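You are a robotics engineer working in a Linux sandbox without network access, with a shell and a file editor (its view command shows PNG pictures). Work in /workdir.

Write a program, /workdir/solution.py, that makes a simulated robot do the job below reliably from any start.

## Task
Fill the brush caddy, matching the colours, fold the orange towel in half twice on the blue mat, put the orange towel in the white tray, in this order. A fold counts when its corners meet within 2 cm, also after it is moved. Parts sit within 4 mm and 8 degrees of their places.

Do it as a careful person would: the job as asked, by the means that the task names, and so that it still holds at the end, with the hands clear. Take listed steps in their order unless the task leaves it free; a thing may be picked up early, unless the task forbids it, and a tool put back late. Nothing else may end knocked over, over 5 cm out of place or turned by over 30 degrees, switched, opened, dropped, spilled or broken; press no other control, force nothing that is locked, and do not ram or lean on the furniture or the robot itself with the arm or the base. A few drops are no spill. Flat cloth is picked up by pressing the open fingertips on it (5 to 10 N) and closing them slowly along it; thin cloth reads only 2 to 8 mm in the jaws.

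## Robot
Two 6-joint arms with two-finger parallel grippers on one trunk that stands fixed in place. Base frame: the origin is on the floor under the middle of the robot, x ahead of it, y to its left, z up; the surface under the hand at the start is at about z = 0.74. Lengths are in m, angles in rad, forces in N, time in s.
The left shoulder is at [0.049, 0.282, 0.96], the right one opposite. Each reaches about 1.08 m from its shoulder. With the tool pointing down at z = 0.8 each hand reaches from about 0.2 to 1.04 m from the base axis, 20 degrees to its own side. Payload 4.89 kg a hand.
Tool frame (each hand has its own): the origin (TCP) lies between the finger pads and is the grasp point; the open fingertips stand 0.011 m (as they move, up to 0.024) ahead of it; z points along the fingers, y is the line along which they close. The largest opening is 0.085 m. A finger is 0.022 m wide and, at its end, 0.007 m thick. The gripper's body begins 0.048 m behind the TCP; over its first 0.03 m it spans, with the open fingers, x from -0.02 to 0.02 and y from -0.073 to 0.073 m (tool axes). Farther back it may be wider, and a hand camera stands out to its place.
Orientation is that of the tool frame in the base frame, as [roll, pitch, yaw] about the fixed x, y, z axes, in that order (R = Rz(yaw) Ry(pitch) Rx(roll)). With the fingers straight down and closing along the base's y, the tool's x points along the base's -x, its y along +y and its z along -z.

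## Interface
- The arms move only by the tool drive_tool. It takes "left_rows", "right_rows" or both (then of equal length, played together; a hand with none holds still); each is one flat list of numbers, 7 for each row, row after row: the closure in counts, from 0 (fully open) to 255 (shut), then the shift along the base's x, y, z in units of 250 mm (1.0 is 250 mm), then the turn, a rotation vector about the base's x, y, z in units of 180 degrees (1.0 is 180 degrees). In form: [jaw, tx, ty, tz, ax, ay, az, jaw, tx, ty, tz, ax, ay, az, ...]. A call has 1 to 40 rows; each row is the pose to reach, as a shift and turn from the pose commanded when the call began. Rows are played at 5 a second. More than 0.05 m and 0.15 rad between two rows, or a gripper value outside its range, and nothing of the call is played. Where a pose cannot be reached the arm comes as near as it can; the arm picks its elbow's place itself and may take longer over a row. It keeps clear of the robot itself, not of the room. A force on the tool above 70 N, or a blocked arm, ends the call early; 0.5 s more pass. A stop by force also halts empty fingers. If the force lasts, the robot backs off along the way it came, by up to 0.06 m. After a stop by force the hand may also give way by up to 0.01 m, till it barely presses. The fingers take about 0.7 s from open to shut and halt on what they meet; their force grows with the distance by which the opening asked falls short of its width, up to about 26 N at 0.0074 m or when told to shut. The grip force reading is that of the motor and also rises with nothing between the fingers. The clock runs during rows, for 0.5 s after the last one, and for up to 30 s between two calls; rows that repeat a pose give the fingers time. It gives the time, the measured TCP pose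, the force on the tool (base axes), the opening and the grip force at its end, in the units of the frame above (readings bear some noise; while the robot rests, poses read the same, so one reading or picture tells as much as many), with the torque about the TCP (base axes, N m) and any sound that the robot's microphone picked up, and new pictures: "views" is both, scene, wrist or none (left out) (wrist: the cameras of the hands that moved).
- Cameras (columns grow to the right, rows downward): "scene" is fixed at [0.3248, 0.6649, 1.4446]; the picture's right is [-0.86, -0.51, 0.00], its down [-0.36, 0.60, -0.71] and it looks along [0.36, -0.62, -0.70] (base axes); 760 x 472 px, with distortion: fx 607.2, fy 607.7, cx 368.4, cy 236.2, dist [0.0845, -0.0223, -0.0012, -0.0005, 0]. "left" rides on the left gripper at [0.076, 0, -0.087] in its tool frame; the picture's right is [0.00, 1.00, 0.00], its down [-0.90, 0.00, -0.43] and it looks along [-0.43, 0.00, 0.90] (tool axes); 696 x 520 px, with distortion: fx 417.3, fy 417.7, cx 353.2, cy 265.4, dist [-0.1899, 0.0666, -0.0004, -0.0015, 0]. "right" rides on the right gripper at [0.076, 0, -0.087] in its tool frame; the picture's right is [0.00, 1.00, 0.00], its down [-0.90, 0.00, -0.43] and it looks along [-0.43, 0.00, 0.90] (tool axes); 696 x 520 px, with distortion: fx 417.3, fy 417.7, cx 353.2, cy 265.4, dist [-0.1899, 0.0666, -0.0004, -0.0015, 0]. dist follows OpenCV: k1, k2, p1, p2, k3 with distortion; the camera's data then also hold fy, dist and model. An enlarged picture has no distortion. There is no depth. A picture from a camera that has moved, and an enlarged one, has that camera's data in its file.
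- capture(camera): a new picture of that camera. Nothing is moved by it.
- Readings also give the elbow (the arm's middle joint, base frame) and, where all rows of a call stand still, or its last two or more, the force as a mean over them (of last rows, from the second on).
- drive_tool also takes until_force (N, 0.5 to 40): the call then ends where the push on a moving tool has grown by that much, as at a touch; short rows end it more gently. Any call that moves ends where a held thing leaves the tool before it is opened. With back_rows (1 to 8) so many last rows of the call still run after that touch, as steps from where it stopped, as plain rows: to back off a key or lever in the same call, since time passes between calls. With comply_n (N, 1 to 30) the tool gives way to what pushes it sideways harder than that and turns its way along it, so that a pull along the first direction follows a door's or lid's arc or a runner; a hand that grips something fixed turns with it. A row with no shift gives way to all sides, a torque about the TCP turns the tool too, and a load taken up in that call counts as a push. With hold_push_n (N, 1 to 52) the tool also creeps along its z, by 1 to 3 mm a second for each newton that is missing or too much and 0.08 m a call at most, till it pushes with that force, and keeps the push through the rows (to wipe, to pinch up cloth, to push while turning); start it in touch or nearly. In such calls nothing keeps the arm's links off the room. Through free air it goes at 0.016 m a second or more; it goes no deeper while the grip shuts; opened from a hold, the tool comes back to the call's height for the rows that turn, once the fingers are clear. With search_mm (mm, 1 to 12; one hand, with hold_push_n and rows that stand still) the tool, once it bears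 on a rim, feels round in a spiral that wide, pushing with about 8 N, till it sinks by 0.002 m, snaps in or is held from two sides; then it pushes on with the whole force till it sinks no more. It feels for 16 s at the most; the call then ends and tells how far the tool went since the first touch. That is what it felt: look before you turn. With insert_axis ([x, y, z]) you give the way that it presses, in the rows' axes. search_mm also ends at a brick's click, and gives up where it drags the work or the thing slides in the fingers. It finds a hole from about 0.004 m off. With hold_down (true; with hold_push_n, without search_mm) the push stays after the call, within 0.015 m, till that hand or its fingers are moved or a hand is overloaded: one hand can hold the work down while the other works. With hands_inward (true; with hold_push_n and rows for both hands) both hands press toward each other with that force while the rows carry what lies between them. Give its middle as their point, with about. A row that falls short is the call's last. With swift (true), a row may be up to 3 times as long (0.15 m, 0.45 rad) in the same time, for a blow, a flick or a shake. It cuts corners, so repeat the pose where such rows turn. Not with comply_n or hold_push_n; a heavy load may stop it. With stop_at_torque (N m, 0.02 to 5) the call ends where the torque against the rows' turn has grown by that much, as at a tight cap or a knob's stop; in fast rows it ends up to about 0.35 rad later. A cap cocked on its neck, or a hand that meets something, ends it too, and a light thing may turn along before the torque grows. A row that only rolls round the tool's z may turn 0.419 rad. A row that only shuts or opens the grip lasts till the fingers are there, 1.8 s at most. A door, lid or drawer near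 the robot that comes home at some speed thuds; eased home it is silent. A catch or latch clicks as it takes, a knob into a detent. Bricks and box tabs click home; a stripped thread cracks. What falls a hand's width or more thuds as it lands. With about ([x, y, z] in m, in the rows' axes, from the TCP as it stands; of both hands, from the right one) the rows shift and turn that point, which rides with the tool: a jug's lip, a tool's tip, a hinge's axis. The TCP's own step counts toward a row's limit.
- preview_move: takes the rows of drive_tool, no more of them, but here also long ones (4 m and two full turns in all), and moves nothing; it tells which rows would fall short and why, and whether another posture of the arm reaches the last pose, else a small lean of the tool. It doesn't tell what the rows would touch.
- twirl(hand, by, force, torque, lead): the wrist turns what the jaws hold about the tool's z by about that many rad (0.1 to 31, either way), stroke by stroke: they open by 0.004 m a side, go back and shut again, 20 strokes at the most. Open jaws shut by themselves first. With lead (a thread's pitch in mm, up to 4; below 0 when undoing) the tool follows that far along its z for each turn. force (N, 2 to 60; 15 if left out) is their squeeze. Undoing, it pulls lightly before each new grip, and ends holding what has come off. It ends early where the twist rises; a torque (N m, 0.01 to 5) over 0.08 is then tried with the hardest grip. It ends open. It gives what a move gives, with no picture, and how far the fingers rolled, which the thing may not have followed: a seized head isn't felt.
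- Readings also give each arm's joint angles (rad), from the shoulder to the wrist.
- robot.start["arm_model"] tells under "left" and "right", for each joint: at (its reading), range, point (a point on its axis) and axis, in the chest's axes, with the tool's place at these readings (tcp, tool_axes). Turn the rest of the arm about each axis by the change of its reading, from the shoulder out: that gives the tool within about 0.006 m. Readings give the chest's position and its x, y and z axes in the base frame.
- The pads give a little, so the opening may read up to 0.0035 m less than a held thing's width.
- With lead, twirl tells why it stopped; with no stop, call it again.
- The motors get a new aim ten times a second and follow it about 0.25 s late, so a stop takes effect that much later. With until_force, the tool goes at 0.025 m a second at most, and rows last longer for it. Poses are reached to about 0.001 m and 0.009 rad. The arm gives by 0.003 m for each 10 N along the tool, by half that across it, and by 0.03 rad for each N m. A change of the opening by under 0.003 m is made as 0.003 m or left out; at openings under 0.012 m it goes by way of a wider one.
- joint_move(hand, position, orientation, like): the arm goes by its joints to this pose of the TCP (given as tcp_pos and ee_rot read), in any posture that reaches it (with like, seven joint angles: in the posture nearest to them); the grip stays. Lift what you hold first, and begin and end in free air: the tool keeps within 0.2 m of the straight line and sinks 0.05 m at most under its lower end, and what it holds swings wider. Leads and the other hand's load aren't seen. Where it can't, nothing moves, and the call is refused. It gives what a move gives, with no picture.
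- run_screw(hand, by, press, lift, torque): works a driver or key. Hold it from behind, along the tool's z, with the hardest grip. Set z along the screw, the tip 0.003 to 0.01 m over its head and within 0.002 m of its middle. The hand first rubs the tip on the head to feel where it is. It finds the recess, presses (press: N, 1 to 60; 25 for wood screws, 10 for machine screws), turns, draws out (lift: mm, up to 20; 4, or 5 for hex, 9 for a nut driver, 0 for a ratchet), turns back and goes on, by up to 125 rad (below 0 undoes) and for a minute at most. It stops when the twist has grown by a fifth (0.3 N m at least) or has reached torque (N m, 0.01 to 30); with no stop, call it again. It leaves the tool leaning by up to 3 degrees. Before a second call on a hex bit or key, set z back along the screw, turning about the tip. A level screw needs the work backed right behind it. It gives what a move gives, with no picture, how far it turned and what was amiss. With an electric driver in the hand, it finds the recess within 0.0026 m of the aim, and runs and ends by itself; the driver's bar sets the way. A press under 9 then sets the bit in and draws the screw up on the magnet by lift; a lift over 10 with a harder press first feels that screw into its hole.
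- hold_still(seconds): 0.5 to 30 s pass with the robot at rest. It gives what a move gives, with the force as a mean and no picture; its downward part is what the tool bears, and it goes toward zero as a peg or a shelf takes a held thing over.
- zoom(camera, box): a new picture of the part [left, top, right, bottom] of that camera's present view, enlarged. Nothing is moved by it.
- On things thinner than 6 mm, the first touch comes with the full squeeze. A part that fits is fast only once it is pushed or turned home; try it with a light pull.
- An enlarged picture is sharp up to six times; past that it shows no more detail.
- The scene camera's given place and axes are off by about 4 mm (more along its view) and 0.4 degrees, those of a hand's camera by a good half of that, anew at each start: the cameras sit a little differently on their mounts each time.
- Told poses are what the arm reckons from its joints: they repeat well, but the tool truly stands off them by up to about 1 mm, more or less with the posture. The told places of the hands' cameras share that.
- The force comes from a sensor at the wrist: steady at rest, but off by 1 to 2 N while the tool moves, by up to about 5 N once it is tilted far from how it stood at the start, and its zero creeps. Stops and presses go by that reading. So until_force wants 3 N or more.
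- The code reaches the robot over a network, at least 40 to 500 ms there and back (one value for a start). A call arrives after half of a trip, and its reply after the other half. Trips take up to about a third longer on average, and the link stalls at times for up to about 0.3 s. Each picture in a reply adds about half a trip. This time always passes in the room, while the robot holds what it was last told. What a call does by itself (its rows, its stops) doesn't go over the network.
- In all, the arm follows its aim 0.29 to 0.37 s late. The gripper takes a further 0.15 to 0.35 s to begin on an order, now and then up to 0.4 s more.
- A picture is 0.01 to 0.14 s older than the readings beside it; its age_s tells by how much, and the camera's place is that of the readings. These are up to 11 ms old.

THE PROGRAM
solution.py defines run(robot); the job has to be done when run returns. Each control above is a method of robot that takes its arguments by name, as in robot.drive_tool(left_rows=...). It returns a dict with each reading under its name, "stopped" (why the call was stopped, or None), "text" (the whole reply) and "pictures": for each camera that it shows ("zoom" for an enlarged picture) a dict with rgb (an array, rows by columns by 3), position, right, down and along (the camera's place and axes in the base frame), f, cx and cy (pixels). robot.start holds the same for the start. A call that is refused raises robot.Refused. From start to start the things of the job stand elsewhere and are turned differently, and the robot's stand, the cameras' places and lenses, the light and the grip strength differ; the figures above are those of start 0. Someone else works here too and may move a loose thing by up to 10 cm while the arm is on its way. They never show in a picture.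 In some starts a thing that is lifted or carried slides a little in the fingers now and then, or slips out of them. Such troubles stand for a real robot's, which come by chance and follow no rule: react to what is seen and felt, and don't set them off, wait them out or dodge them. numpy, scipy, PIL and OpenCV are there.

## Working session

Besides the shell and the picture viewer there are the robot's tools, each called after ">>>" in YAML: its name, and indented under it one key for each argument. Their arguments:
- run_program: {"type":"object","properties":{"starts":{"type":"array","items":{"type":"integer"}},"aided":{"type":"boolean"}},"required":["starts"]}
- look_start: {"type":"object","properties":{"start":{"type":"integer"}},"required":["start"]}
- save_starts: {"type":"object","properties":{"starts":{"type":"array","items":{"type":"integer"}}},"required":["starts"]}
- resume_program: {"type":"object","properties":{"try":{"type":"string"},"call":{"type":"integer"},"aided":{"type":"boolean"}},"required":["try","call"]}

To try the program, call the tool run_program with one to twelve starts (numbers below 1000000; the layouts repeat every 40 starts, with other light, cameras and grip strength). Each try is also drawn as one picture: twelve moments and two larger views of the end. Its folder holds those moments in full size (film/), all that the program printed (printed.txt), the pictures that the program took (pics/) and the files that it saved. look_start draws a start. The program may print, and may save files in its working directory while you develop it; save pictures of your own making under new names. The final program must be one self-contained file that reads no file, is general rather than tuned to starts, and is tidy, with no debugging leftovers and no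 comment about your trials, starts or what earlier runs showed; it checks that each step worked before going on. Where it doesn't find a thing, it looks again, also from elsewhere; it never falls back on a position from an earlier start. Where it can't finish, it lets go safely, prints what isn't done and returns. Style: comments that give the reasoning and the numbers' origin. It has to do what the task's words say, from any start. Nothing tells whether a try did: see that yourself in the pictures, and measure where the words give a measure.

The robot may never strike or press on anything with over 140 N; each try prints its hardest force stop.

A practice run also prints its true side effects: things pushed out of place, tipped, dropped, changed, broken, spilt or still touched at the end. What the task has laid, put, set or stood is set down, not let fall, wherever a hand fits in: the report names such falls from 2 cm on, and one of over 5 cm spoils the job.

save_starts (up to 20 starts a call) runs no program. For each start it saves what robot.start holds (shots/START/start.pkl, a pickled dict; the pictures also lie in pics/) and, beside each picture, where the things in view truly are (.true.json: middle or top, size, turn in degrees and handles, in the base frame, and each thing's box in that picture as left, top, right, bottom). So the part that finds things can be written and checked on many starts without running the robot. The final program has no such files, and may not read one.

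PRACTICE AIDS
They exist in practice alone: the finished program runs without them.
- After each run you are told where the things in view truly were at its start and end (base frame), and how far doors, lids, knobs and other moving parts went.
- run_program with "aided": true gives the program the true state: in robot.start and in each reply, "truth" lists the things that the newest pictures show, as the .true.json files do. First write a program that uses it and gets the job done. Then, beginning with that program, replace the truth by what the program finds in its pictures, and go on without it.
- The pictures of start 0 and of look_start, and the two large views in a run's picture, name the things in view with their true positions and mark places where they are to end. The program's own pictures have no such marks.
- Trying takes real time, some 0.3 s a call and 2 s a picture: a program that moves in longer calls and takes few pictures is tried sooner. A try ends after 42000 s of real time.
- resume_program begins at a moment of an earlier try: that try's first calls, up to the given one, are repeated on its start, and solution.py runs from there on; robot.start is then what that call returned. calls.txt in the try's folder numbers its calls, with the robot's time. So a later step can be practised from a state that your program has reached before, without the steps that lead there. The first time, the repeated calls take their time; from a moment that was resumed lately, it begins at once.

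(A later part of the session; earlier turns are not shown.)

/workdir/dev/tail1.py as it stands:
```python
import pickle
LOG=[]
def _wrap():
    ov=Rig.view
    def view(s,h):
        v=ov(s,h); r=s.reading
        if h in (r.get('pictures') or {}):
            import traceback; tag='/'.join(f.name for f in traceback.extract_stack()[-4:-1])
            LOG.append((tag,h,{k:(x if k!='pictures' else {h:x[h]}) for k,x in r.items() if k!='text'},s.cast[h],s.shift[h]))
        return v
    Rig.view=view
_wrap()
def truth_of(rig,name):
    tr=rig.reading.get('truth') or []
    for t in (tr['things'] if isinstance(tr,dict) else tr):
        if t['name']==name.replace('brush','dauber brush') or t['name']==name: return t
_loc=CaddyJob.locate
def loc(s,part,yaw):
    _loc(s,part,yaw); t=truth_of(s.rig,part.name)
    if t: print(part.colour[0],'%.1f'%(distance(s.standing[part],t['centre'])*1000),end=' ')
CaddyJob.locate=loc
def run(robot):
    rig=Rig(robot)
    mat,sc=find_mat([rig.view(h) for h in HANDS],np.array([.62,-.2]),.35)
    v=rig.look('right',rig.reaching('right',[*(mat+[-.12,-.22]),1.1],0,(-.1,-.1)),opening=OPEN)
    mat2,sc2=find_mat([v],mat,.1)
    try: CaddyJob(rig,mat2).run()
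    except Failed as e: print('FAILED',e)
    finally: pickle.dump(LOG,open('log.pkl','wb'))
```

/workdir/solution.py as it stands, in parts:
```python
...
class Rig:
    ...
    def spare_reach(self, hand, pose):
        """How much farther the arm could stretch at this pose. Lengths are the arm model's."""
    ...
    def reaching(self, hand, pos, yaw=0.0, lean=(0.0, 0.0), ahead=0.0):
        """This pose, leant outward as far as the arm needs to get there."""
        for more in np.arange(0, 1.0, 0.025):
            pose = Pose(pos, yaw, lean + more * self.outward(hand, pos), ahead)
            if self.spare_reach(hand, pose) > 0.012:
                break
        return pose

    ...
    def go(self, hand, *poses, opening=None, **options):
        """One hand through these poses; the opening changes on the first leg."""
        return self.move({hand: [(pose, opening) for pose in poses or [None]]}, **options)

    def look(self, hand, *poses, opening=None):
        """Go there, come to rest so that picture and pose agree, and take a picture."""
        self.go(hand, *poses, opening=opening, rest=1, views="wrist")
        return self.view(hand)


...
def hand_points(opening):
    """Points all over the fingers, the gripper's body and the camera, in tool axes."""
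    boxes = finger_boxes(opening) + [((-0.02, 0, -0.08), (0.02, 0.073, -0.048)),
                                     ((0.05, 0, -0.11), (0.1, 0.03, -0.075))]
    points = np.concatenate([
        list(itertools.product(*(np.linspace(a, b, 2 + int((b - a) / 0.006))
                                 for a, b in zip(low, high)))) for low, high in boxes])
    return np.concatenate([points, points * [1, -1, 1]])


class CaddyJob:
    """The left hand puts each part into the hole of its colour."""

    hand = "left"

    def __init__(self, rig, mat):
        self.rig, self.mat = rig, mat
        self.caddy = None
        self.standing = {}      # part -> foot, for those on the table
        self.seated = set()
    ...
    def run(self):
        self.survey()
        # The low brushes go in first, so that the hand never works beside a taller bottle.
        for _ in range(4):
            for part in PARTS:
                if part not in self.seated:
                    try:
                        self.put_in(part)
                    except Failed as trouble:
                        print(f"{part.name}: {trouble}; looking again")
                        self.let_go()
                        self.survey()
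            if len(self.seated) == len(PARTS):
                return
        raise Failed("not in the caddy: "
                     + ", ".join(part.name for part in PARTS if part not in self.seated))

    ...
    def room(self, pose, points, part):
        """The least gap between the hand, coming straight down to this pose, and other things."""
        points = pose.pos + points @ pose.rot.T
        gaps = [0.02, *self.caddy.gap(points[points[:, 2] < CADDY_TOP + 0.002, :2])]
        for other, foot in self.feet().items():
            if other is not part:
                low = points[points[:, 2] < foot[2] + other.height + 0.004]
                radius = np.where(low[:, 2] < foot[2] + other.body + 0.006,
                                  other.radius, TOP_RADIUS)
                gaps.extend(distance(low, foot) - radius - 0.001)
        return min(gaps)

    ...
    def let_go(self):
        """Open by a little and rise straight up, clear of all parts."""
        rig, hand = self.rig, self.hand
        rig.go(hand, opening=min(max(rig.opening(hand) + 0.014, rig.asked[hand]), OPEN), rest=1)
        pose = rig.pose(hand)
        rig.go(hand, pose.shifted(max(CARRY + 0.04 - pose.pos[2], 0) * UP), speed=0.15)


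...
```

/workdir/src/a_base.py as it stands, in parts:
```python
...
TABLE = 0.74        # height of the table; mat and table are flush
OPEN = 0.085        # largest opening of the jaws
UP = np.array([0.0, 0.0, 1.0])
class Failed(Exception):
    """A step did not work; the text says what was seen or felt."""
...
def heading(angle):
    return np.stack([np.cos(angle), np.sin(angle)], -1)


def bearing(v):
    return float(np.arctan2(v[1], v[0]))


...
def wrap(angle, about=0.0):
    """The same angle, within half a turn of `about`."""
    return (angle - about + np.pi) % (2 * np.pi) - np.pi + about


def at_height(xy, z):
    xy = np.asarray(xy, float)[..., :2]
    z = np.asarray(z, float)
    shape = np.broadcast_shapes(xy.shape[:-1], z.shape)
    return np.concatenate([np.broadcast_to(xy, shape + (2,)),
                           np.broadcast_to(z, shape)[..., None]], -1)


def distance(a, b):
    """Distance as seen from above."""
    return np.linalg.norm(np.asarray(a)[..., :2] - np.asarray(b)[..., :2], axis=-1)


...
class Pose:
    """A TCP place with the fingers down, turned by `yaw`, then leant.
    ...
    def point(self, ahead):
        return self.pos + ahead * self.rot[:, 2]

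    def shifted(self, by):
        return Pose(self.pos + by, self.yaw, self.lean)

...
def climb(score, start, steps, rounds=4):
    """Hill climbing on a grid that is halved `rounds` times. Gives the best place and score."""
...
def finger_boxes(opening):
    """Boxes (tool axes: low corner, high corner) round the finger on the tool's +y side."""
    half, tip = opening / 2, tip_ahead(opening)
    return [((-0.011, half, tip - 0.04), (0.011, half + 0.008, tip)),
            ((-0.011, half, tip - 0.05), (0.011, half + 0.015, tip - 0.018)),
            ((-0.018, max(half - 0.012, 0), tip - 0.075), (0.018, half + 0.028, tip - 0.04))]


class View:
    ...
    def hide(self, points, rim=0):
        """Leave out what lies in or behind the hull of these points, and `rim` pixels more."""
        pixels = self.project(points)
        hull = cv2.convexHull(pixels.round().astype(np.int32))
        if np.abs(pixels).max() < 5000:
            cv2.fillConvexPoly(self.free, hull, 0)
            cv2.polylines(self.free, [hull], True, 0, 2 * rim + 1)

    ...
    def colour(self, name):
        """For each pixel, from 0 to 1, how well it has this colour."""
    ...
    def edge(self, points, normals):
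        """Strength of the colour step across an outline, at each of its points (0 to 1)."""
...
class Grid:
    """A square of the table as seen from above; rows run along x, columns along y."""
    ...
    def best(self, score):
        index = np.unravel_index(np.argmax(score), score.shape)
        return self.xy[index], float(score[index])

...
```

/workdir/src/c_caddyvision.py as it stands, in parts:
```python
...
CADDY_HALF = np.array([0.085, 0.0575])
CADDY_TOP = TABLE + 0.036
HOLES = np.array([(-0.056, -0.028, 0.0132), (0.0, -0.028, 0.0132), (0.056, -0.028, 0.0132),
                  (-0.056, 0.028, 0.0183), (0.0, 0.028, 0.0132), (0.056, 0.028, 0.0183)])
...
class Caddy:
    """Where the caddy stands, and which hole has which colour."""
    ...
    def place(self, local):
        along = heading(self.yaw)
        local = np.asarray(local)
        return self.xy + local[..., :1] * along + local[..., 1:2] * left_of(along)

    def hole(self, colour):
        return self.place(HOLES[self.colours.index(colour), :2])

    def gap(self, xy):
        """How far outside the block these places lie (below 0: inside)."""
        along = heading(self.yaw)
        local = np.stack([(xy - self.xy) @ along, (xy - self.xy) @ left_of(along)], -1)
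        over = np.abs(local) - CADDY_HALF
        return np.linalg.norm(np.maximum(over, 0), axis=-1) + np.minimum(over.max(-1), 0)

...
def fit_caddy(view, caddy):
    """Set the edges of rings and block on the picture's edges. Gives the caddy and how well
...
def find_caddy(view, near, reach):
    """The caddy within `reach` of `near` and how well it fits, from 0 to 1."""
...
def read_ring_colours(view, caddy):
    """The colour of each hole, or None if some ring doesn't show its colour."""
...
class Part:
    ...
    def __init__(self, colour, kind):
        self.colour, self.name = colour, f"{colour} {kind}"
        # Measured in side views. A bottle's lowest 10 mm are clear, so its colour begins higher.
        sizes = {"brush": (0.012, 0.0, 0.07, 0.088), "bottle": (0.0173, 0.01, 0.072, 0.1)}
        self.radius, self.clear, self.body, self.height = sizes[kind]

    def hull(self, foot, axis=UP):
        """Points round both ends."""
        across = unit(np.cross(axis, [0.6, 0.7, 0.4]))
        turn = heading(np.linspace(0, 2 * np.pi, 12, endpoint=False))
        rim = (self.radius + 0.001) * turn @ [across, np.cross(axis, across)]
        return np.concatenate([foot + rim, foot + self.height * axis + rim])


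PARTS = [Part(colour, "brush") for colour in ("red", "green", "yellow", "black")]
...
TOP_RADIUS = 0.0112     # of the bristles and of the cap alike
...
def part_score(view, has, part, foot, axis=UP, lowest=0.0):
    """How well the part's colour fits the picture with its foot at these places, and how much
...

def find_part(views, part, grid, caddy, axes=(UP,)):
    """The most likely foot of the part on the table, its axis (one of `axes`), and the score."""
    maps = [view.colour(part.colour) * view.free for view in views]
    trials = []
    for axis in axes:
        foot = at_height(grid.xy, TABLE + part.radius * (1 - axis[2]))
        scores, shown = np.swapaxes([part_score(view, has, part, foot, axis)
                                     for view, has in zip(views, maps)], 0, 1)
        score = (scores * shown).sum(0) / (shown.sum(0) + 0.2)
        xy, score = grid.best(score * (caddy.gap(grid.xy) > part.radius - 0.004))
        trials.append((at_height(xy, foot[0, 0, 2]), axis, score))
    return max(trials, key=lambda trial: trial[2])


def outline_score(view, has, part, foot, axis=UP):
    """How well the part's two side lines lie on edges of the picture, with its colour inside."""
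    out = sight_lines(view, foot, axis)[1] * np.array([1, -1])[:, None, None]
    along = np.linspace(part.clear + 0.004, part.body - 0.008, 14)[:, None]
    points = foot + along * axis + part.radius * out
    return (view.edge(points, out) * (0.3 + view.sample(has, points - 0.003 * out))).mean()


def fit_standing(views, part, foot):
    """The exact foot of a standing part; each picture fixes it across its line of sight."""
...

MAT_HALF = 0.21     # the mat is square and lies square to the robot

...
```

View /workdir/view/a.png

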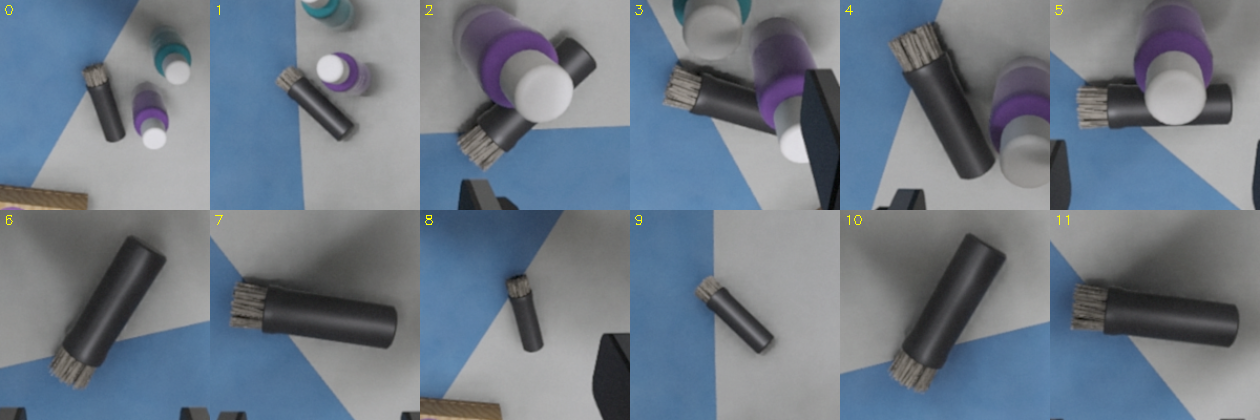

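```bash
cd /workdir && python3 - <<'EOF'
p='/workdir/src/c_caddyvision.py'; s=open(p).read()
s=s.replace('''        sizes = {"brush": (0.012, 0.0, 0.07, 0.088), "bottle": (0.0173, 0.01, 0.072, 0.1)}
        self.radius, self.clear, self.body, self.height = sizes[kind]
''','''        # It is gripped high on the body, so that the fingers stay over its neighbours in the caddy.
        sizes = {"brush": (0.012, 0.0, 0.07, 0.088, 0.055),
                 "bottle": (0.0173, 0.01, 0.072, 0.1, 0.06)}
        self.radius, self.clear, self.body, self.height, self.grip = sizes[kind]
''')
a=s.index('def find_part'); b=s.index('def outline_score')
s=s[:a]+'''def joint_score(views, maps, part, foot, axis=UP, lowest=0.0):
    """The part's score over several pictures, each counting as far as it shows the part."""
    scores, shown = np.swapaxes([part_score(view, has, part, foot, axis, lowest)
                                 for view, has in zip(views, maps)], 0, 1)
    return (scores * shown).sum(0) / (shown.sum(0) + 0.2)


def colour_maps(views, part):
    return [view.colour(part.colour) * view.free for view in views]


def find_part(views, part, grid, caddy, axes=(UP,)):
    """The most likely foot of the part on the table, its axis (one of `axes`), and the score."""
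    maps, trials = colour_maps(views, part), []
    for axis in axes:
        height = TABLE + part.radius * (1 - axis[2])
        feet = at_height(grid.xy - part.body / 2 * axis[:2], height)    # the grid is of middles
        score = joint_score(views, maps, part, feet, axis)
        xy, score = grid.best(score * (caddy.gap(grid.xy) > part.radius - 0.004))
        trials.append((at_height(xy - part.body / 2 * axis[:2], height), axis, score))
    return max(trials, key=lambda trial: trial[2])


LEVEL_AXES = at_height(heading(np.arange(16) * np.pi / 8), 0)


'''+s[b:]
s=s.replace('''MAT_HALF = 0.21''','''def fit_lying(views, part, foot, axis):
    """The exact foot and axis of a lying part. Its top is the end that shows bristles or a cap."""
    maps = colour_maps(views, part)
    middle = foot + part.body / 2 * axis

    def laid(place):
        axis = at_height(heading(place[2]), 0)
        return at_height(place[:2], foot[2]) - part.body / 2 * axis, axis

    def score(place):
        lines = [outline_score(view, has, part, *laid(place)) for view, has in zip(views, maps)]
        return joint_score(views, maps, part, *laid(place)) + np.mean(lines)

    def busy_top(foot, axis):
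        across = np.cross(UP, axis)
        points = (foot + np.linspace(part.body + 0.005, part.height - 0.003, 8)[:, None, None] * axis
                  + np.linspace(-TOP_RADIUS - 0.001, TOP_RADIUS + 0.001, 40)[:, None] * across)
        return np.mean([view.edge(points, across).mean() for view in views])

    both = [laid(climb(score, [*middle[:2], bearing(axis) + turn], [0.004, 0.004, 0.1])[0])
            for turn in (0, np.pi)]
    return max(both, key=lambda found: busy_top(*found))


MAT_HALF = 0.21''')
open(p,'w').write(s)
EOF
cat > src/d_caddy.py <<'EOF'
# ---------------------------------------------------------------- filling the caddy

HOLE_FLOOR = TABLE + 0.008      # felt with a part
PAD = 0.012     # the middle of the pads' hold lies this far ahead of the TCP
# A foot carried this high clears a seated bottle, also after sliding 25 mm in the fingers.
CARRY = HOLE_FLOOR + 0.1 + 0.027
NEAR = CADDY_TOP + 0.04     # from here down a foot goes by feel
# A lying part is gripped with the tool pitched by this much toward its foot. A quarter turn
# later it stands, with the tool pitched about as much the other way.
LYING_PITCH = -0.85


def hand_points(opening):
    """Points all over the fingers, the gripper's body and the camera, in tool axes."""
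    boxes = finger_boxes(opening) + [((-0.02, 0, -0.08), (0.02, 0.073, -0.048)),
                                     ((-0.04, 0, -0.2), (0.04, 0.04, -0.08)),
                                     ((0.05, 0, -0.11), (0.1, 0.03, -0.075))]
    points = np.concatenate([
        list(itertools.product(*(np.linspace(a, b, min(2 + int((b - a) / 0.006), 8))
                                 for a, b in zip(low, high)))) for low, high in boxes])
    return np.concatenate([points, points * [1, -1, 1]])


class CaddyJob:
    """The left hand puts each part into the hole of its colour."""

    hand = "left"

    def __init__(self, rig, mat):
        self.rig, self.mat = rig, mat
        self.caddy = None
        self.loose = {}     # part -> foot and axis, for those on the table
        self.seated = set()
        self.tried = set()
        self.surveys = 0

    def run(self):
        for _ in range(12):
            try:
                self.survey()
                # Standing parts first, as they may be in the way of a fallen one; and the low
                # brushes before the bottles, so that the hand seldom works beside a bottle.
                for part in sorted(self.loose, key=lambda part: (
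                        self.loose[part][1][2] < 0.5, part in self.tried, PARTS.index(part))):
                    self.put_in(part)
            except Failed as trouble:
                print(f"{trouble}; looking again")
                self.let_go()
            if len(self.seated) == len(PARTS):
                return
        raise Failed("not in the caddy: "
                     + ", ".join(part.name for part in PARTS if part not in self.seated))

    # ------------------------------------------------------------ looking

    def above(self, xy, z, yaw=0.0, lean=(0.0, 0.0)):
        return self.rig.reaching(self.hand, at_height(xy, z), yaw, lean)

    def survey(self):
        """Find the caddy and the parts, left of the mat, from three places high up."""
        # Each new survey stands a little elsewhere, to see what was hidden from the last.
        middle = self.mat + [0, 0.33] + 0.06 * heading(2.4 * self.surveys) * min(self.surveys, 1)
        self.surveys += 1
        stands = [((-0.15, -0.2), 0.5, -0.1), ((-0.15, 0.22), -0.5, -0.1), ((0.04, 0), 0, -0.25)]
        views = [self.rig.look(self.hand, self.above(middle + off, 1.1, yaw, back * heading(yaw)),
                               opening=OPEN) for off, yaw, back in stands]
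        self.inspect_caddy(max((find_caddy(view, middle, 0.33) for view in views),
                               key=lambda found: found[1])[0])
        self.loose = {}
        for part in self.tried - self.seated:       # it may have slipped into its hole
            if self.seat_score(views, part) > 0.4:
                self.seated.add(part)
        # The area searched begins at the table's near edge, just before the mat's.
        area = self.mat + [0.1, 0.3], 0.345
        # Black comes last: shadows and bristles are dark too, so all that is known is left out.
        for part in sorted(set(PARTS) - self.seated, key=lambda part: part.colour == "black"):
            if part.colour == "black":
                self.hide_known(views, block=True)
            found = [find_part(views, part, Grid(*area, 0.004), self.caddy)]
            if part in self.tried or (found[0][2] < 0.5 and self.surveys > 1):
                found.append(find_part(views, part, Grid(*area, 0.007), self.caddy, LEVEL_AXES))
            foot, axis, score = max(found, key=lambda trial: trial[2])
            if score > 0.25:
                self.loose[part] = foot, axis

    def inspect_caddy(self, rough):
        """Fit the caddy from close by and, the first time, read the colours of its rings."""
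        colours = self.caddy and self.caddy.colours
        for yaw in (0.0, -0.8, 0.8):
            view = self.rig.look(self.hand, self.above(rough.xy, CARRY + 0.06, yaw))
            caddy, fit = fit_caddy(view, Caddy(rough.xy, rough.yaw, colours))
            if fit < 0.35:
                caddy, _ = find_caddy(view, rough.xy, 0.12)
                caddy, fit = fit_caddy(view, Caddy(caddy.xy, caddy.yaw, colours))
            caddy.colours = colours or read_ring_colours(view, caddy)
            if fit >= 0.35 and caddy.colours:
                self.caddy = caddy
                return
        raise Failed("the caddy and its coloured rings were not seen")

    def seat(self, part):
        return at_height(self.caddy.hole(part.colour), HOLE_FLOOR)

    def seat_score(self, views, part):
        return joint_score(views, colour_maps(views, part), part, self.seat(part),
                           lowest=CADDY_TOP - HOLE_FLOOR)

    def known(self, but=None):
        """Each part whose place is known, with its foot and axis."""
        places = {**self.loose, **{part: (self.seat(part), UP) for part in self.seated}}
        return [(part, *place) for part, place in places.items() if part is not but]

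    def hide_known(self, views, but=None, block=False):
        corners = self.caddy.place(CADDY_HALF * np.array([(1, 1), (1, -1), (-1, 1), (-1, -1)]))
        for view in views:
            if block:
                view.hide(at_height(corners[:, None], [TABLE, CADDY_TOP]).reshape(-1, 3))
            for part, foot, axis in self.known(but):
                view.hide(part.hull(foot, axis), 1)

    def locate(self, part, yaw):
        """Find a loose part exactly, from two sides, ending over it at about this yaw."""
        foot, axis = self.loose[part]
        middle = foot + part.body / 2 * axis
        aside = -1.2 if yaw > bearing(self.rig.outward(self.hand, middle)) else 1.2
        views = [self.rig.look(self.hand, self.above(middle, CARRY + 0.025, turn),
                               opening=self.wide(part)) for turn in (yaw + aside, yaw)]
        grid = Grid(middle, 0.04, 0.0025)
        foot, axis, score = max((find_part(views, part, grid, self.caddy, axes)
                                 for axes in ([UP], LEVEL_AXES)), key=lambda trial: trial[2])
        if axis[2]:
            foot = fit_standing(views, part, foot)
        else:
            foot, axis = fit_lying(views, part, foot, axis)
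        # Someone may have moved it between the two pictures, so the last must show it by itself.
        last, shown = part_score(views[-1], views[-1].colour(part.colour), part, foot, axis)
        if score < 0.3 or (shown > 0.5 and last < 0.15):
            raise Failed(f"the {part.name} is not where it was seen before")
        self.loose[part] = foot, axis
        return foot, axis

    def follow_caddy(self, view):
        """Fit the caddy anew, as it may have been moved. Gives how far it was off."""
        caddy, fit = fit_caddy(view, self.caddy)
        if fit < 0.35:
            caddy, _ = find_caddy(view, self.caddy.xy, 0.12)
            caddy, fit = fit_caddy(view, Caddy(caddy.xy, caddy.yaw, self.caddy.colours))
        if fit < 0.35:
            raise Failed("the caddy is not where it was")
        off = distance(caddy.place(HOLES[:, :2]), self.caddy.place(HOLES[:, :2])).max()
        self.caddy = caddy
        return off

    # ------------------------------------------------------------ planning

    @staticmethod
    def wide(part):
        return 2 * part.radius + 0.02

    @staticmethod
    def holding(point, yaw, pitch):
        """The pads' hold at this point. The jaws' line is level, so a part that is taken upright
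        is upright again wherever the tool has the same pitch about that line."""
        return Pose(point, yaw, pitch * heading(yaw), PAD)

    def lifted(self, pose, z):
        """The same hold at height z, leaning more if the reach needs it."""
        return self.rig.reaching(self.hand, at_height(pose.point(PAD), z), pose.yaw, pose.lean, PAD)

    def room(self, pose, points, part):
        """The least gap between the hand, coming straight down to this pose, and other things."""
        points = pose.pos + points @ pose.rot.T
        gaps = [0.02, *self.caddy.gap(points[points[:, 2] < CADDY_TOP + 0.002, :2])]
        for other, foot, axis in self.known(but=part):
            if axis[2]:
                discs = [(foot, other.radius, foot[2] + other.body + 0.003),
                         (foot, TOP_RADIUS, foot[2] + other.height)]
            else:
                discs = [(foot + along * axis, other.radius, foot[2] + other.radius)
                         for along in np.linspace(0.005, other.height - 0.005, 5)]
            for centre, radius, top in discs:
                gaps.extend(distance(points[points[:, 2] < top + 0.002], centre) - radius - 0.001)
        return min(gaps)

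    def within_reach(self, pose):
        """Can the hand be here and 7 cm higher, with its wrist well inside its range?"""
        outward = bearing(self.rig.outward(self.hand, pose.pos))
        return (self.rig.spare_reach(self.hand, pose.shifted(0.07 * UP)) > 0.008
                and distance(pose.point(-0.242), self.rig.axis[self.hand]) > 0.22
                and abs(pose.yaw - outward) < 2.2)

    def best_hold(self, part, foot, pitch):
        """Of the holds on an upright part, the one with most room; and that room."""
        outward = bearing(self.rig.outward(self.hand, foot))
        points = hand_points(self.wide(part))
        trials = [(-1.0, -1.0, None)]
        for turn in np.arange(-1.6, 1.61, 0.1):
            pose = self.holding(foot + part.grip * UP, outward + turn, pitch)
            if self.within_reach(pose):
                room = self.room(pose, points, part)
                trials.append((room - 0.003 * abs(turn), room, pose))
        _, room, pose = max(trials, key=lambda trial: trial[0])
        return pose, room

    def plan(self, part):
        """How to hold a standing part: with the least pitch that reaches both it and its hole."""
        trials = []
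        for pitch in np.arange(0, 0.51, 0.05):
            pose, room = self.best_hold(part, self.loose[part][0], pitch)
            room = min(room, self.best_hold(part, self.seat(part), pitch)[1], 0.004)
            trials.append((room - 0.004 * pitch, pose, pitch))
            if room == 0.004:
                break
        room, pose, pitch = max(trials, key=lambda trial: trial[0])
        if room < -0.008:
            raise Failed(f"the hand can't get at the {part.name} or its hole")
        return pose, pitch

    def righting(self, part, middle, yaw):
        """The two holds that stand up a part lying here toward `yaw`; None if there is no room."""
        taken = self.holding(at_height(middle, TABLE + part.radius + 0.004), yaw, LYING_PITCH)
        stood = self.holding(at_height(middle, TABLE + part.body / 2), yaw, LYING_PITCH + np.pi / 2)
        points = hand_points(self.wide(part))
        if all(self.within_reach(pose) and self.room(pose, points, part) > 0.012
               for pose in (taken, stood)):
            return taken, stood
        return None

    def free_spots(self, part, near):
        """Places on the table left of the mat that are well clear of all things, nearest first."""
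        xy = Grid(self.mat + [0, 0.38], 0.18, 0.03).xy.reshape(-1, 2)
        clear = (self.caddy.gap(xy) > 0.07) & (distance(xy, self.rig.axis[self.hand]) < 0.75)
        for _, foot, _ in self.known(but=part):
            clear &= distance(xy, foot) > 0.09
        return sorted(xy[clear], key=lambda spot: distance(spot, near))

    # ------------------------------------------------------------ moving

    def put_in(self, part):
        self.tried.add(part)
        foot, axis = self.loose[part]
        yaw = self.plan(part)[0].yaw if axis[2] else bearing(self.rig.outward(self.hand, foot))
        if not self.locate(part, yaw)[1][2]:
            self.stand_up(part)
            if not self.locate(part, self.plan(part)[0].yaw)[1][2]:
                raise Failed(f"the {part.name} fell over again")
        hold, pitch = self.plan(part)
        self.take(part, hold)
        try:
            self.insert(part, pitch)
        except Failed:
            if self.holds(part):
                self.put_aside(part, pitch)
            raise
        view = self.rig.look(self.hand, self.above(self.seat(part), CARRY + 0.04,
                                                   self.rig.pose(self.hand).yaw))
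        if self.seat_score([view], part) < 0.25:
            raise Failed(f"the {part.name} doesn't show in its hole")
        self.seated.add(part)

    def holds(self, part):
        # The pads give by up to 3.5 mm, and a brush's collar is 2.5 mm wider than its handle.
        opening = self.rig.opening(self.hand)
        return not self.rig.asked[self.hand] and 0.018 < opening < 2 * part.radius + 0.006

    def check_held(self, part):
        if not self.holds(part):
            raise Failed(f"the {part.name} is not between the jaws")

    def take(self, part, hold, lift=CARRY):
        """Come down on the part by feel, grip it and lift its foot to `lift`."""
        rig, hand = self.rig, self.hand
        over = self.lifted(hold, CARRY + 0.01)
        rig.go(hand, over, hold.shifted(0.06 * UP), opening=self.wide(part), rest=1)
        if rig.go(hand, hold, speed=0.025, until_force=6):
            raise Failed(f"the fingers met something on the way down to the {part.name}")
        rig.go(hand, opening=0.0, rest=1)
        self.check_held(part)
        del self.loose[part]
        rig.go(hand, hold.shifted(0.06 * UP), self.lifted(hold, lift + part.grip), speed=0.15)
        self.check_held(part)

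    def lower(self, hold, above=0.035, speed=0.02):
        """Bring the hold down by feel till the part stands on something. Gives how far above
        `hold` that was; a part that has slid in the fingers stands early."""
        rig, hand = self.rig, self.hand
        rig.go(hand, hold.shifted(above * UP), speed=0.15, rest=1)
        rig.go(hand, hold.shifted(-0.006 * UP), speed=speed, until_force=5)
        return rig.pose(hand).pos[2] - hold.pos[2]

    def insert(self, part, pitch):
        rig, hand = self.rig, self.hand
        # Look from the carrying height, then from just over the hole, till the caddy stays put.
        height, depth = CARRY, CADDY_TOP - HOLE_FLOOR
        for _ in range(6):
            hold, _ = self.best_hold(part, self.seat(part), pitch)
            if hold is None:
                raise Failed(f"the hole for the {part.name} is out of reach")
            view = rig.look(hand, self.lifted(hold, height + part.grip))
            self.check_held(part)
            held = view.tool.point(PAD)
            view.hide(np.concatenate([part.hull(held - (part.grip + slid) * UP)
                                      for slid in (0, 0.02)]), 3)
            self.hide_known([view])
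            if self.follow_caddy(view) > 0.008:
                rig.go(hand, self.lifted(view.tool, CARRY + part.grip))
                height = CARRY
            elif height == CARRY:
                height = NEAR
            else:
                break
        else:
            raise Failed("the caddy keeps moving")
        hold = self.holding(self.seat(part) + part.grip * UP, hold.yaw, pitch)
        short = self.lower(hold, NEAR - HOLE_FLOOR - 0.005, speed=0.015)
        self.check_held(part)
        if short > depth - 0.006:       # on the rim: the hole has little over 1 mm of play
            rig.go(hand, least=2, hold_push_n=9, search_mm=5, insert_axis=[0, 0, -1])
            short = rig.pose(hand).pos[2] - hold.pos[2]
            print("searched", round(short, 4), end=" ")
        print("short", round(short, 4), end="; ")
        if short > depth - 0.003:
            raise Failed(f"the {part.name} doesn't go into its hole")
        self.let_go()

    def put_aside(self, part, pitch):
        """Stand the held part on a free spot of the table."""
        here = self.rig.pose(self.hand)
        self.rig.go(self.hand, self.lifted(here, CARRY + part.grip), speed=0.15)
        for spot in self.free_spots(part, here.pos):
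            hold, room = self.best_hold(part, at_height(spot, TABLE), pitch)
            if room > 0.01:
                self.rig.go(self.hand, self.lifted(hold, CARRY + part.grip))
                self.lower(hold, above=0.06)
                return

    def stand_up(self, part):
        """Stand a fallen part on its foot, after laying it elsewhere if it has no room here."""
        rig, hand = self.rig, self.hand
        for _ in range(3):
            foot, axis = self.loose[part]
            middle = foot + part.body / 2 * axis
            outward = bearing(rig.outward(hand, middle))
            holds = self.righting(part, middle, wrap(bearing(axis), outward))
            if holds:
                break
            self.lay_elsewhere(part, middle, wrap(bearing(axis), outward), outward)
            if self.locate(part, rig.pose(hand).yaw)[1][2]:
                return
        else:
            raise Failed(f"there is no room to stand the {part.name} up")
        taken, stood = holds
        self.take(part, taken, lift=TABLE + 0.03)
        rig.go(hand, stood.shifted(0.05 * UP), turn=0.5)
        self.check_held(part)
        self.lower(stood, above=0.025, speed=0.012)
        self.loose[part] = at_height(middle, TABLE), UP
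        self.let_go()

    def lay_elsewhere(self, part, middle, toward, outward):
        """Take a lying part from above and lay it crosswise on a free spot."""
        rig, hand = self.rig, self.hand
        yaw = outward + wrap(2 * (toward - outward)) / 2     # either end may be ahead
        points = hand_points(self.wide(part))
        # With the fingertips 3 mm over the table the pads reach below the part's middle.
        holds = [self.holding(at_height(middle + along * heading(toward), TABLE + 0.016), yaw, pitch)
                 for pitch in (0, 0.2, -0.2, 0.4, -0.4) for along in (0, 0.015, -0.015, 0.028)]
        hold = max(holds, key=lambda pose: min(self.room(pose, points, part), 0.005)
                   - (not self.within_reach(pose)))
        for spot, side in itertools.product(self.free_spots(part, middle), (1, -1)):
            ahead = bearing(rig.outward(hand, spot))
            turned = yaw + wrap(ahead + side * np.pi / 2 - toward)
            if abs(turned - ahead) < 1.7 and self.righting(part, spot, ahead + side * np.pi / 2):
                break
        else:
            raise Failed(f"there is no free spot for the {part.name}")
        self.take(part, hold)
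        laid = self.holding(at_height(spot, hold.point(PAD)[2]), turned, hold.lean @ heading(yaw))
        rig.go(hand, self.lifted(laid, CARRY + part.grip))
        self.check_held(part)
        self.lower(laid, above=0.025, speed=0.012)
        axis = at_height(heading(ahead + side * np.pi / 2), 0)
        self.loose[part] = at_height(spot, TABLE + part.radius) - part.body / 2 * axis, axis
        self.let_go()

    def let_go(self):
        """Open by a little and rise straight up, clear of all parts."""
        rig, hand = self.rig, self.hand
        if not rig.asked[hand]:
            rig.go(hand, opening=rig.opening(hand) + 0.016, rest=1)
        pose = rig.pose(hand)
        if pose.point(PAD)[2] < CARRY:
            rig.go(hand, pose.shifted(0.04 * UP), self.lifted(pose, CARRY + 0.02), speed=0.15)


EOF
python3 - <<'EOF'
s=open('/workdir/dev/tail1.py').read()
s=s.replace('''    _loc(s,part,yaw); t=truth_of(s.rig,part.name)
    if t: print(part.colour[0],'%.1f'%(distance(s.standing[part],t['centre'])*1000),end=' ')''','''    foot,axis=_loc(s,part,yaw); t=truth_of(s.rig,part.name)
    if t: print(part.colour[0]+('' if axis[2] else '(lying)'),'%.1f'%(distance(foot+axis*part.height/2,t['centre'])*1000),end=' ')
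    return foot,axis''')
open('/workdir/dev/tail1.py','w').write(s)
s=open('/workdir/src/a_base.py').read()
s=s.replace("(0.018, half + 0.028, tip - 0.04))]","(0.018, half + 0.03, tip - 0.043))]")
open('/workdir/src/a_base.py','w').write(s)
EOF
cat src/*.py dev/tail1.py > solution.py; python3 -c "import solution"
```

```text
(no output)
```

>>> run_program:
  starts: [6,19,24]
  aided: true

```text
start 6: the program ran to its end; ended at 415 s after 139 calls; force stops 0; side effects: none; picture: runs/019_start6/film.png
truly, at the start (base frame, m): brush caddy middle [0.924, 0.107, 0.758], turned -144.0 degrees; red dauber brush middle [0.612, 0.272, 0.784], turned -123.0 degrees; green dauber brush middle [0.622, 0.115, 0.784], turned -123.0 degrees; yellow dauber brush middle [0.767, 0.123, 0.784], turned -166.0 degrees; black dauber brush middle [0.884, 0.328, 0.784], turned 155.0 degrees; teal bottle middle [0.659, 0.383, 0.79], turned 107.0 degrees; purple bottle middle [0.693, 0.215, 0.79], turned 115.0 degrees; orange towel middle [0.725, -0.175, 0.76], its own corners [[0.643, -0.102, 0.743], [0.661, -0.218, 0.743], [0.763, -0.299, 0.743], [0.694, -0.159, 0.789]], 27% lying open; blue mat top [0.745, -0.13, 0.74], turned 90.0 degrees; tray top [0.705, -0.48, 0.744], turned -90.0 degrees; white tray middle [0.705, -0.48, 0.755], turned -90.0 degrees
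truly, at the end (base frame, m): brush caddy middle [0.924, 0.107, 0.758], turned -144.0 degrees; red dauber brush middle [0.954, 0.163, 0.792], turned -133.0 degrees; green dauber brush middle [0.908, 0.13, 0.792], turned -85.0 degrees; teal bottle middle [0.987, 0.118, 0.798], turned 84.0 degrees; purple bottle middle [0.897, 0.051, 0.798], turned 110.0 degrees; orange towel middle [0.725, -0.175, 0.76], its own corners [[0.643, -0.102, 0.743], [0.661, -0.218, 0.743], [0.763, -0.299, 0.743], [0.694, -0.159, 0.789]], 27% lying open; blue mat top [0.745, -0.13, 0.74], turned 90.0 degrees; tray top [0.705, -0.48, 0.744], turned -90.0 degrees; white tray middle [0.705, -0.48, 0.755], turned -90.0 degrees
r 1.5 short -0.0004; g 1.4 short -0.0008; y 1.1 short 0.0004; b 0.8 short -0.0004; the black brush doesn't show in its hole; looking again
t 1.9 short 0.0; p 1.3 short 0.0007; the hand can't get at the black brush or its hole; looking again
the black brush is not where it was seen before; looking again
the hand can't get at the black brush or its hole; looking again
the black brush is not where it was seen before; looking again
the black brush is not where it was seen before; looking again
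the hand can't get at the black brush or its hole; looking again
b 50.9 the hand can't get at the black brush or its hole; looking again
the black brush is not where it was seen before; looking again
the black brush is not where it was seen before; looking again
FAILED not in the caddy: black brush

start 19: the program crashed; ended at 372 s after 129 calls; force stops 0; side effects: none; picture: runs/019_start19/film.png
truly, at the start (base frame, m): brush caddy middle [0.954, 0.263, 0.758], turned -68.0 degrees; red dauber brush middle [0.818, 0.292, 0.784], turned -59.0 degrees; green dauber brush middle [0.653, 0.427, 0.784], turned -142.0 degrees; yellow dauber brush middle [0.579, 0.403, 0.784], turned 146.0 degrees; black dauber brush middle [0.584, 0.178, 0.784], turned -13.0 degrees; teal bottle middle [0.661, 0.302, 0.79], turned -35.0 degrees; purple bottle middle [0.568, 0.121, 0.79], turned 54.0 degrees; orange towel middle [0.828, -0.055, 0.759], its own corners [[0.791, 0.052, 0.743], [0.748, -0.054, 0.743], [0.788, -0.191, 0.743], [0.848, 0.03, 0.769]], 30% lying open; blue mat top [0.795, -0.08, 0.74], turned 90.0 degrees; tray top [0.755, -0.43, 0.744], turned -90.0 degrees; white tray middle [0.755, -0.43, 0.755], turned -90.0 degrees
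truly, at the end (base frame, m): brush caddy middle [0.955, 0.262, 0.758], turned -68.0 degrees; red dauber brush middle [0.908, 0.304, 0.792], turned -57.0 degrees; green dauber brush middle [0.929, 0.252, 0.792], turned 172.0 degrees; yellow dauber brush middle [0.95, 0.199, 0.792], turned 94.0 degrees; black dauber brush middle [0.981, 0.274, 0.792], turned 88.0 degrees; teal bottle middle [0.959, 0.325, 0.798], turned -31.0 degrees; purple bottle middle [1.003, 0.22, 0.798], turned 124.0 degrees; orange towel middle [0.828, -0.055, 0.759], its own corners [[0.791, 0.052, 0.743], [0.748, -0.054, 0.743], [0.788, -0.191, 0.743], [0.848, 0.03, 0.769]], 30% lying open; blue mat top [0.795, -0.08, 0.74], turned 90.0 degrees; tray top [0.755, -0.43, 0.744], turned -90.0 degrees; white tray middle [0.755, -0.43, 0.755], turned -90.0 degrees
r 0.8 short 0.0003; g 0.9 short -0.0001; the green brush doesn't show in its hole; looking again
y 0.6 short 0.0001; b 0.7 short 0.0003; the black brush doesn't show in its hole; looking again
t 0.6 short 0.0004; p 0.6 short 0.0001; the black brush is not where it was seen before; looking again
the black brush is not where it was seen before; looking again
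the black brush is not where it was seen before; looking again
the black brush is not where it was seen before; looking again
the black brush is not where it was seen before; looking again
the black brush is not where it was seen before; looking again
b(lying) 35.7 Traceback (most recent call last):
  File "<frozen runpy>", line 203, in _run_module_as_main
  File "<frozen runpy>", line 88, in _run_code
  File "solution.py", line 1058, in run
    try: CaddyJob(rig,mat2).run()
         ~~~~~~~~~~~~~~~~~~~~~~^^
  File "solution.py", line 680, in run
    self.put_in(part)
    ~~~~~~~~~~~^^^^^^
  File "solution.py", line 879, in put_in
    self.stand_up(part)
    ~~~~~~~~~~~~~^^^^^^
  File "solution.py", line 982, in stand_up
    self.lay_elsewhere(part, middle, wrap(bearing(axis), outward), outward)
    ~~~~~~~~~~~~~~~~~~^^^^^^^^^^^^^^^^^^^^^^^^^^^^^^^^^^^^^^^^^^^^^^^^^^^^^
  File "solution.py", line 1001, in lay_elsewhere
    holds = [self.holding(at_height(middle + along * heading(toward), TABLE + 0.016), yaw, pitch)
                                    ~~~~~~~^~~~~~~~~~~~~~~~~~~~~~~~~
ValueError: operands could not be broadcast together with shapes (3,) (2,)

start 24: the program crashed; ended at 290 s after 97 calls; force stops 0; side effects: none; picture: runs/019_start24/film.png
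truly, at the start (base frame, m): brush caddy middle [0.658, 0.176, 0.758], turned -158.0 degrees; red dauber brush middle [0.283, 0.305, 0.784], turned 27.0 degrees; green dauber brush middle [0.508, 0.326, 0.784], turned -70.0 degrees; yellow dauber brush middle [0.446, 0.383, 0.784], turned -158.0 degrees; black dauber brush middle [0.469, 0.191, 0.784], turned 98.0 degrees; teal bottle middle [0.341, 0.176, 0.79], turned 31.0 degrees; purple bottle middle [0.407, 0.192, 0.79], turned 118.0 degrees; orange towel middle [0.537, -0.148, 0.759], its own corners [[0.467, -0.062, 0.743], [0.464, -0.181, 0.743], [0.552, -0.294, 0.743], [0.519, -0.065, 0.776]], 31% lying open; blue mat top [0.495, -0.08, 0.74], turned 90.0 degrees; tray top [0.455, -0.43, 0.744], turned -90.0 degrees; white tray middle [0.455, -0.43, 0.755], turned -90.0 degrees
truly, at the end (base frame, m): brush caddy middle [0.658, 0.176, 0.758], turned -158.0 degrees; red dauber brush middle [0.699, 0.222, 0.792], turned 38.0 degrees; green dauber brush middle [0.648, 0.202, 0.792], turned -61.0 degrees; yellow dauber brush middle [0.594, 0.181, 0.792], turned -153.0 degrees; black dauber brush middle [0.669, 0.15, 0.792], turned 63.0 degrees; teal bottle middle [0.721, 0.172, 0.798], turned 28.0 degrees; purple bottle middle [0.616, 0.128, 0.798], turned 119.0 degrees; orange towel middle [0.537, -0.148, 0.759], its own corners [[0.467, -0.062, 0.743], [0.464, -0.181, 0.743], [0.552, -0.294, 0.743], [0.519, -0.065, 0.776]], 31% lying open; blue mat top [0.495, -0.08, 0.74], turned 90.0 degrees; tray top [0.455, -0.43, 0.744], turned -90.0 degrees; white tray middle [0.455, -0.43, 0.755], turned -90.0 degrees
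r 1.0 short 0.0146; g 0.2 short 0.0004; y 1.0 short 0.0002; b 1.0 short 0.0007; the black brush doesn't show in its hole; looking again
t 0.7 short 0.0005; p 0.7 short 0.0094; b(lying) 451.8 Traceback (most recent call last):
  File "<frozen runpy>", line 203, in _run_module_as_main
  File "<frozen runpy>", line 88, in _run_code
  File "solution.py", line 1058, in run
    try: CaddyJob(rig,mat2).run()
         ~~~~~~~~~~~~~~~~~~~~~~^^
  File "solution.py", line 680, in run
    self.put_in(part)
    ~~~~~~~~~~~^^^^^^
  File "solution.py", line 879, in put_in
    self.stand_up(part)
    ~~~~~~~~~~~~~^^^^^^
  File "solution.py", line 982, in stand_up
    self.lay_elsewhere(part, middle, wrap(bearing(axis), outward), outward)
    ~~~~~~~~~~~~~~~~~~^^^^^^^^^^^^^^^^^^^^^^^^^^^^^^^^^^^^^^^^^^^^^^^^^^^^^
  File "solution.py", line 1001, in lay_elsewhere
    holds = [self.holding(at_height(middle + along * heading(toward), TABLE + 0.016), yaw, pitch)
                                    ~~~~~~~^~~~~~~~~~~~~~~~~~~~~~~~~
ValueError: operands could not be broadcast together with shapes (3,) (2,)
```

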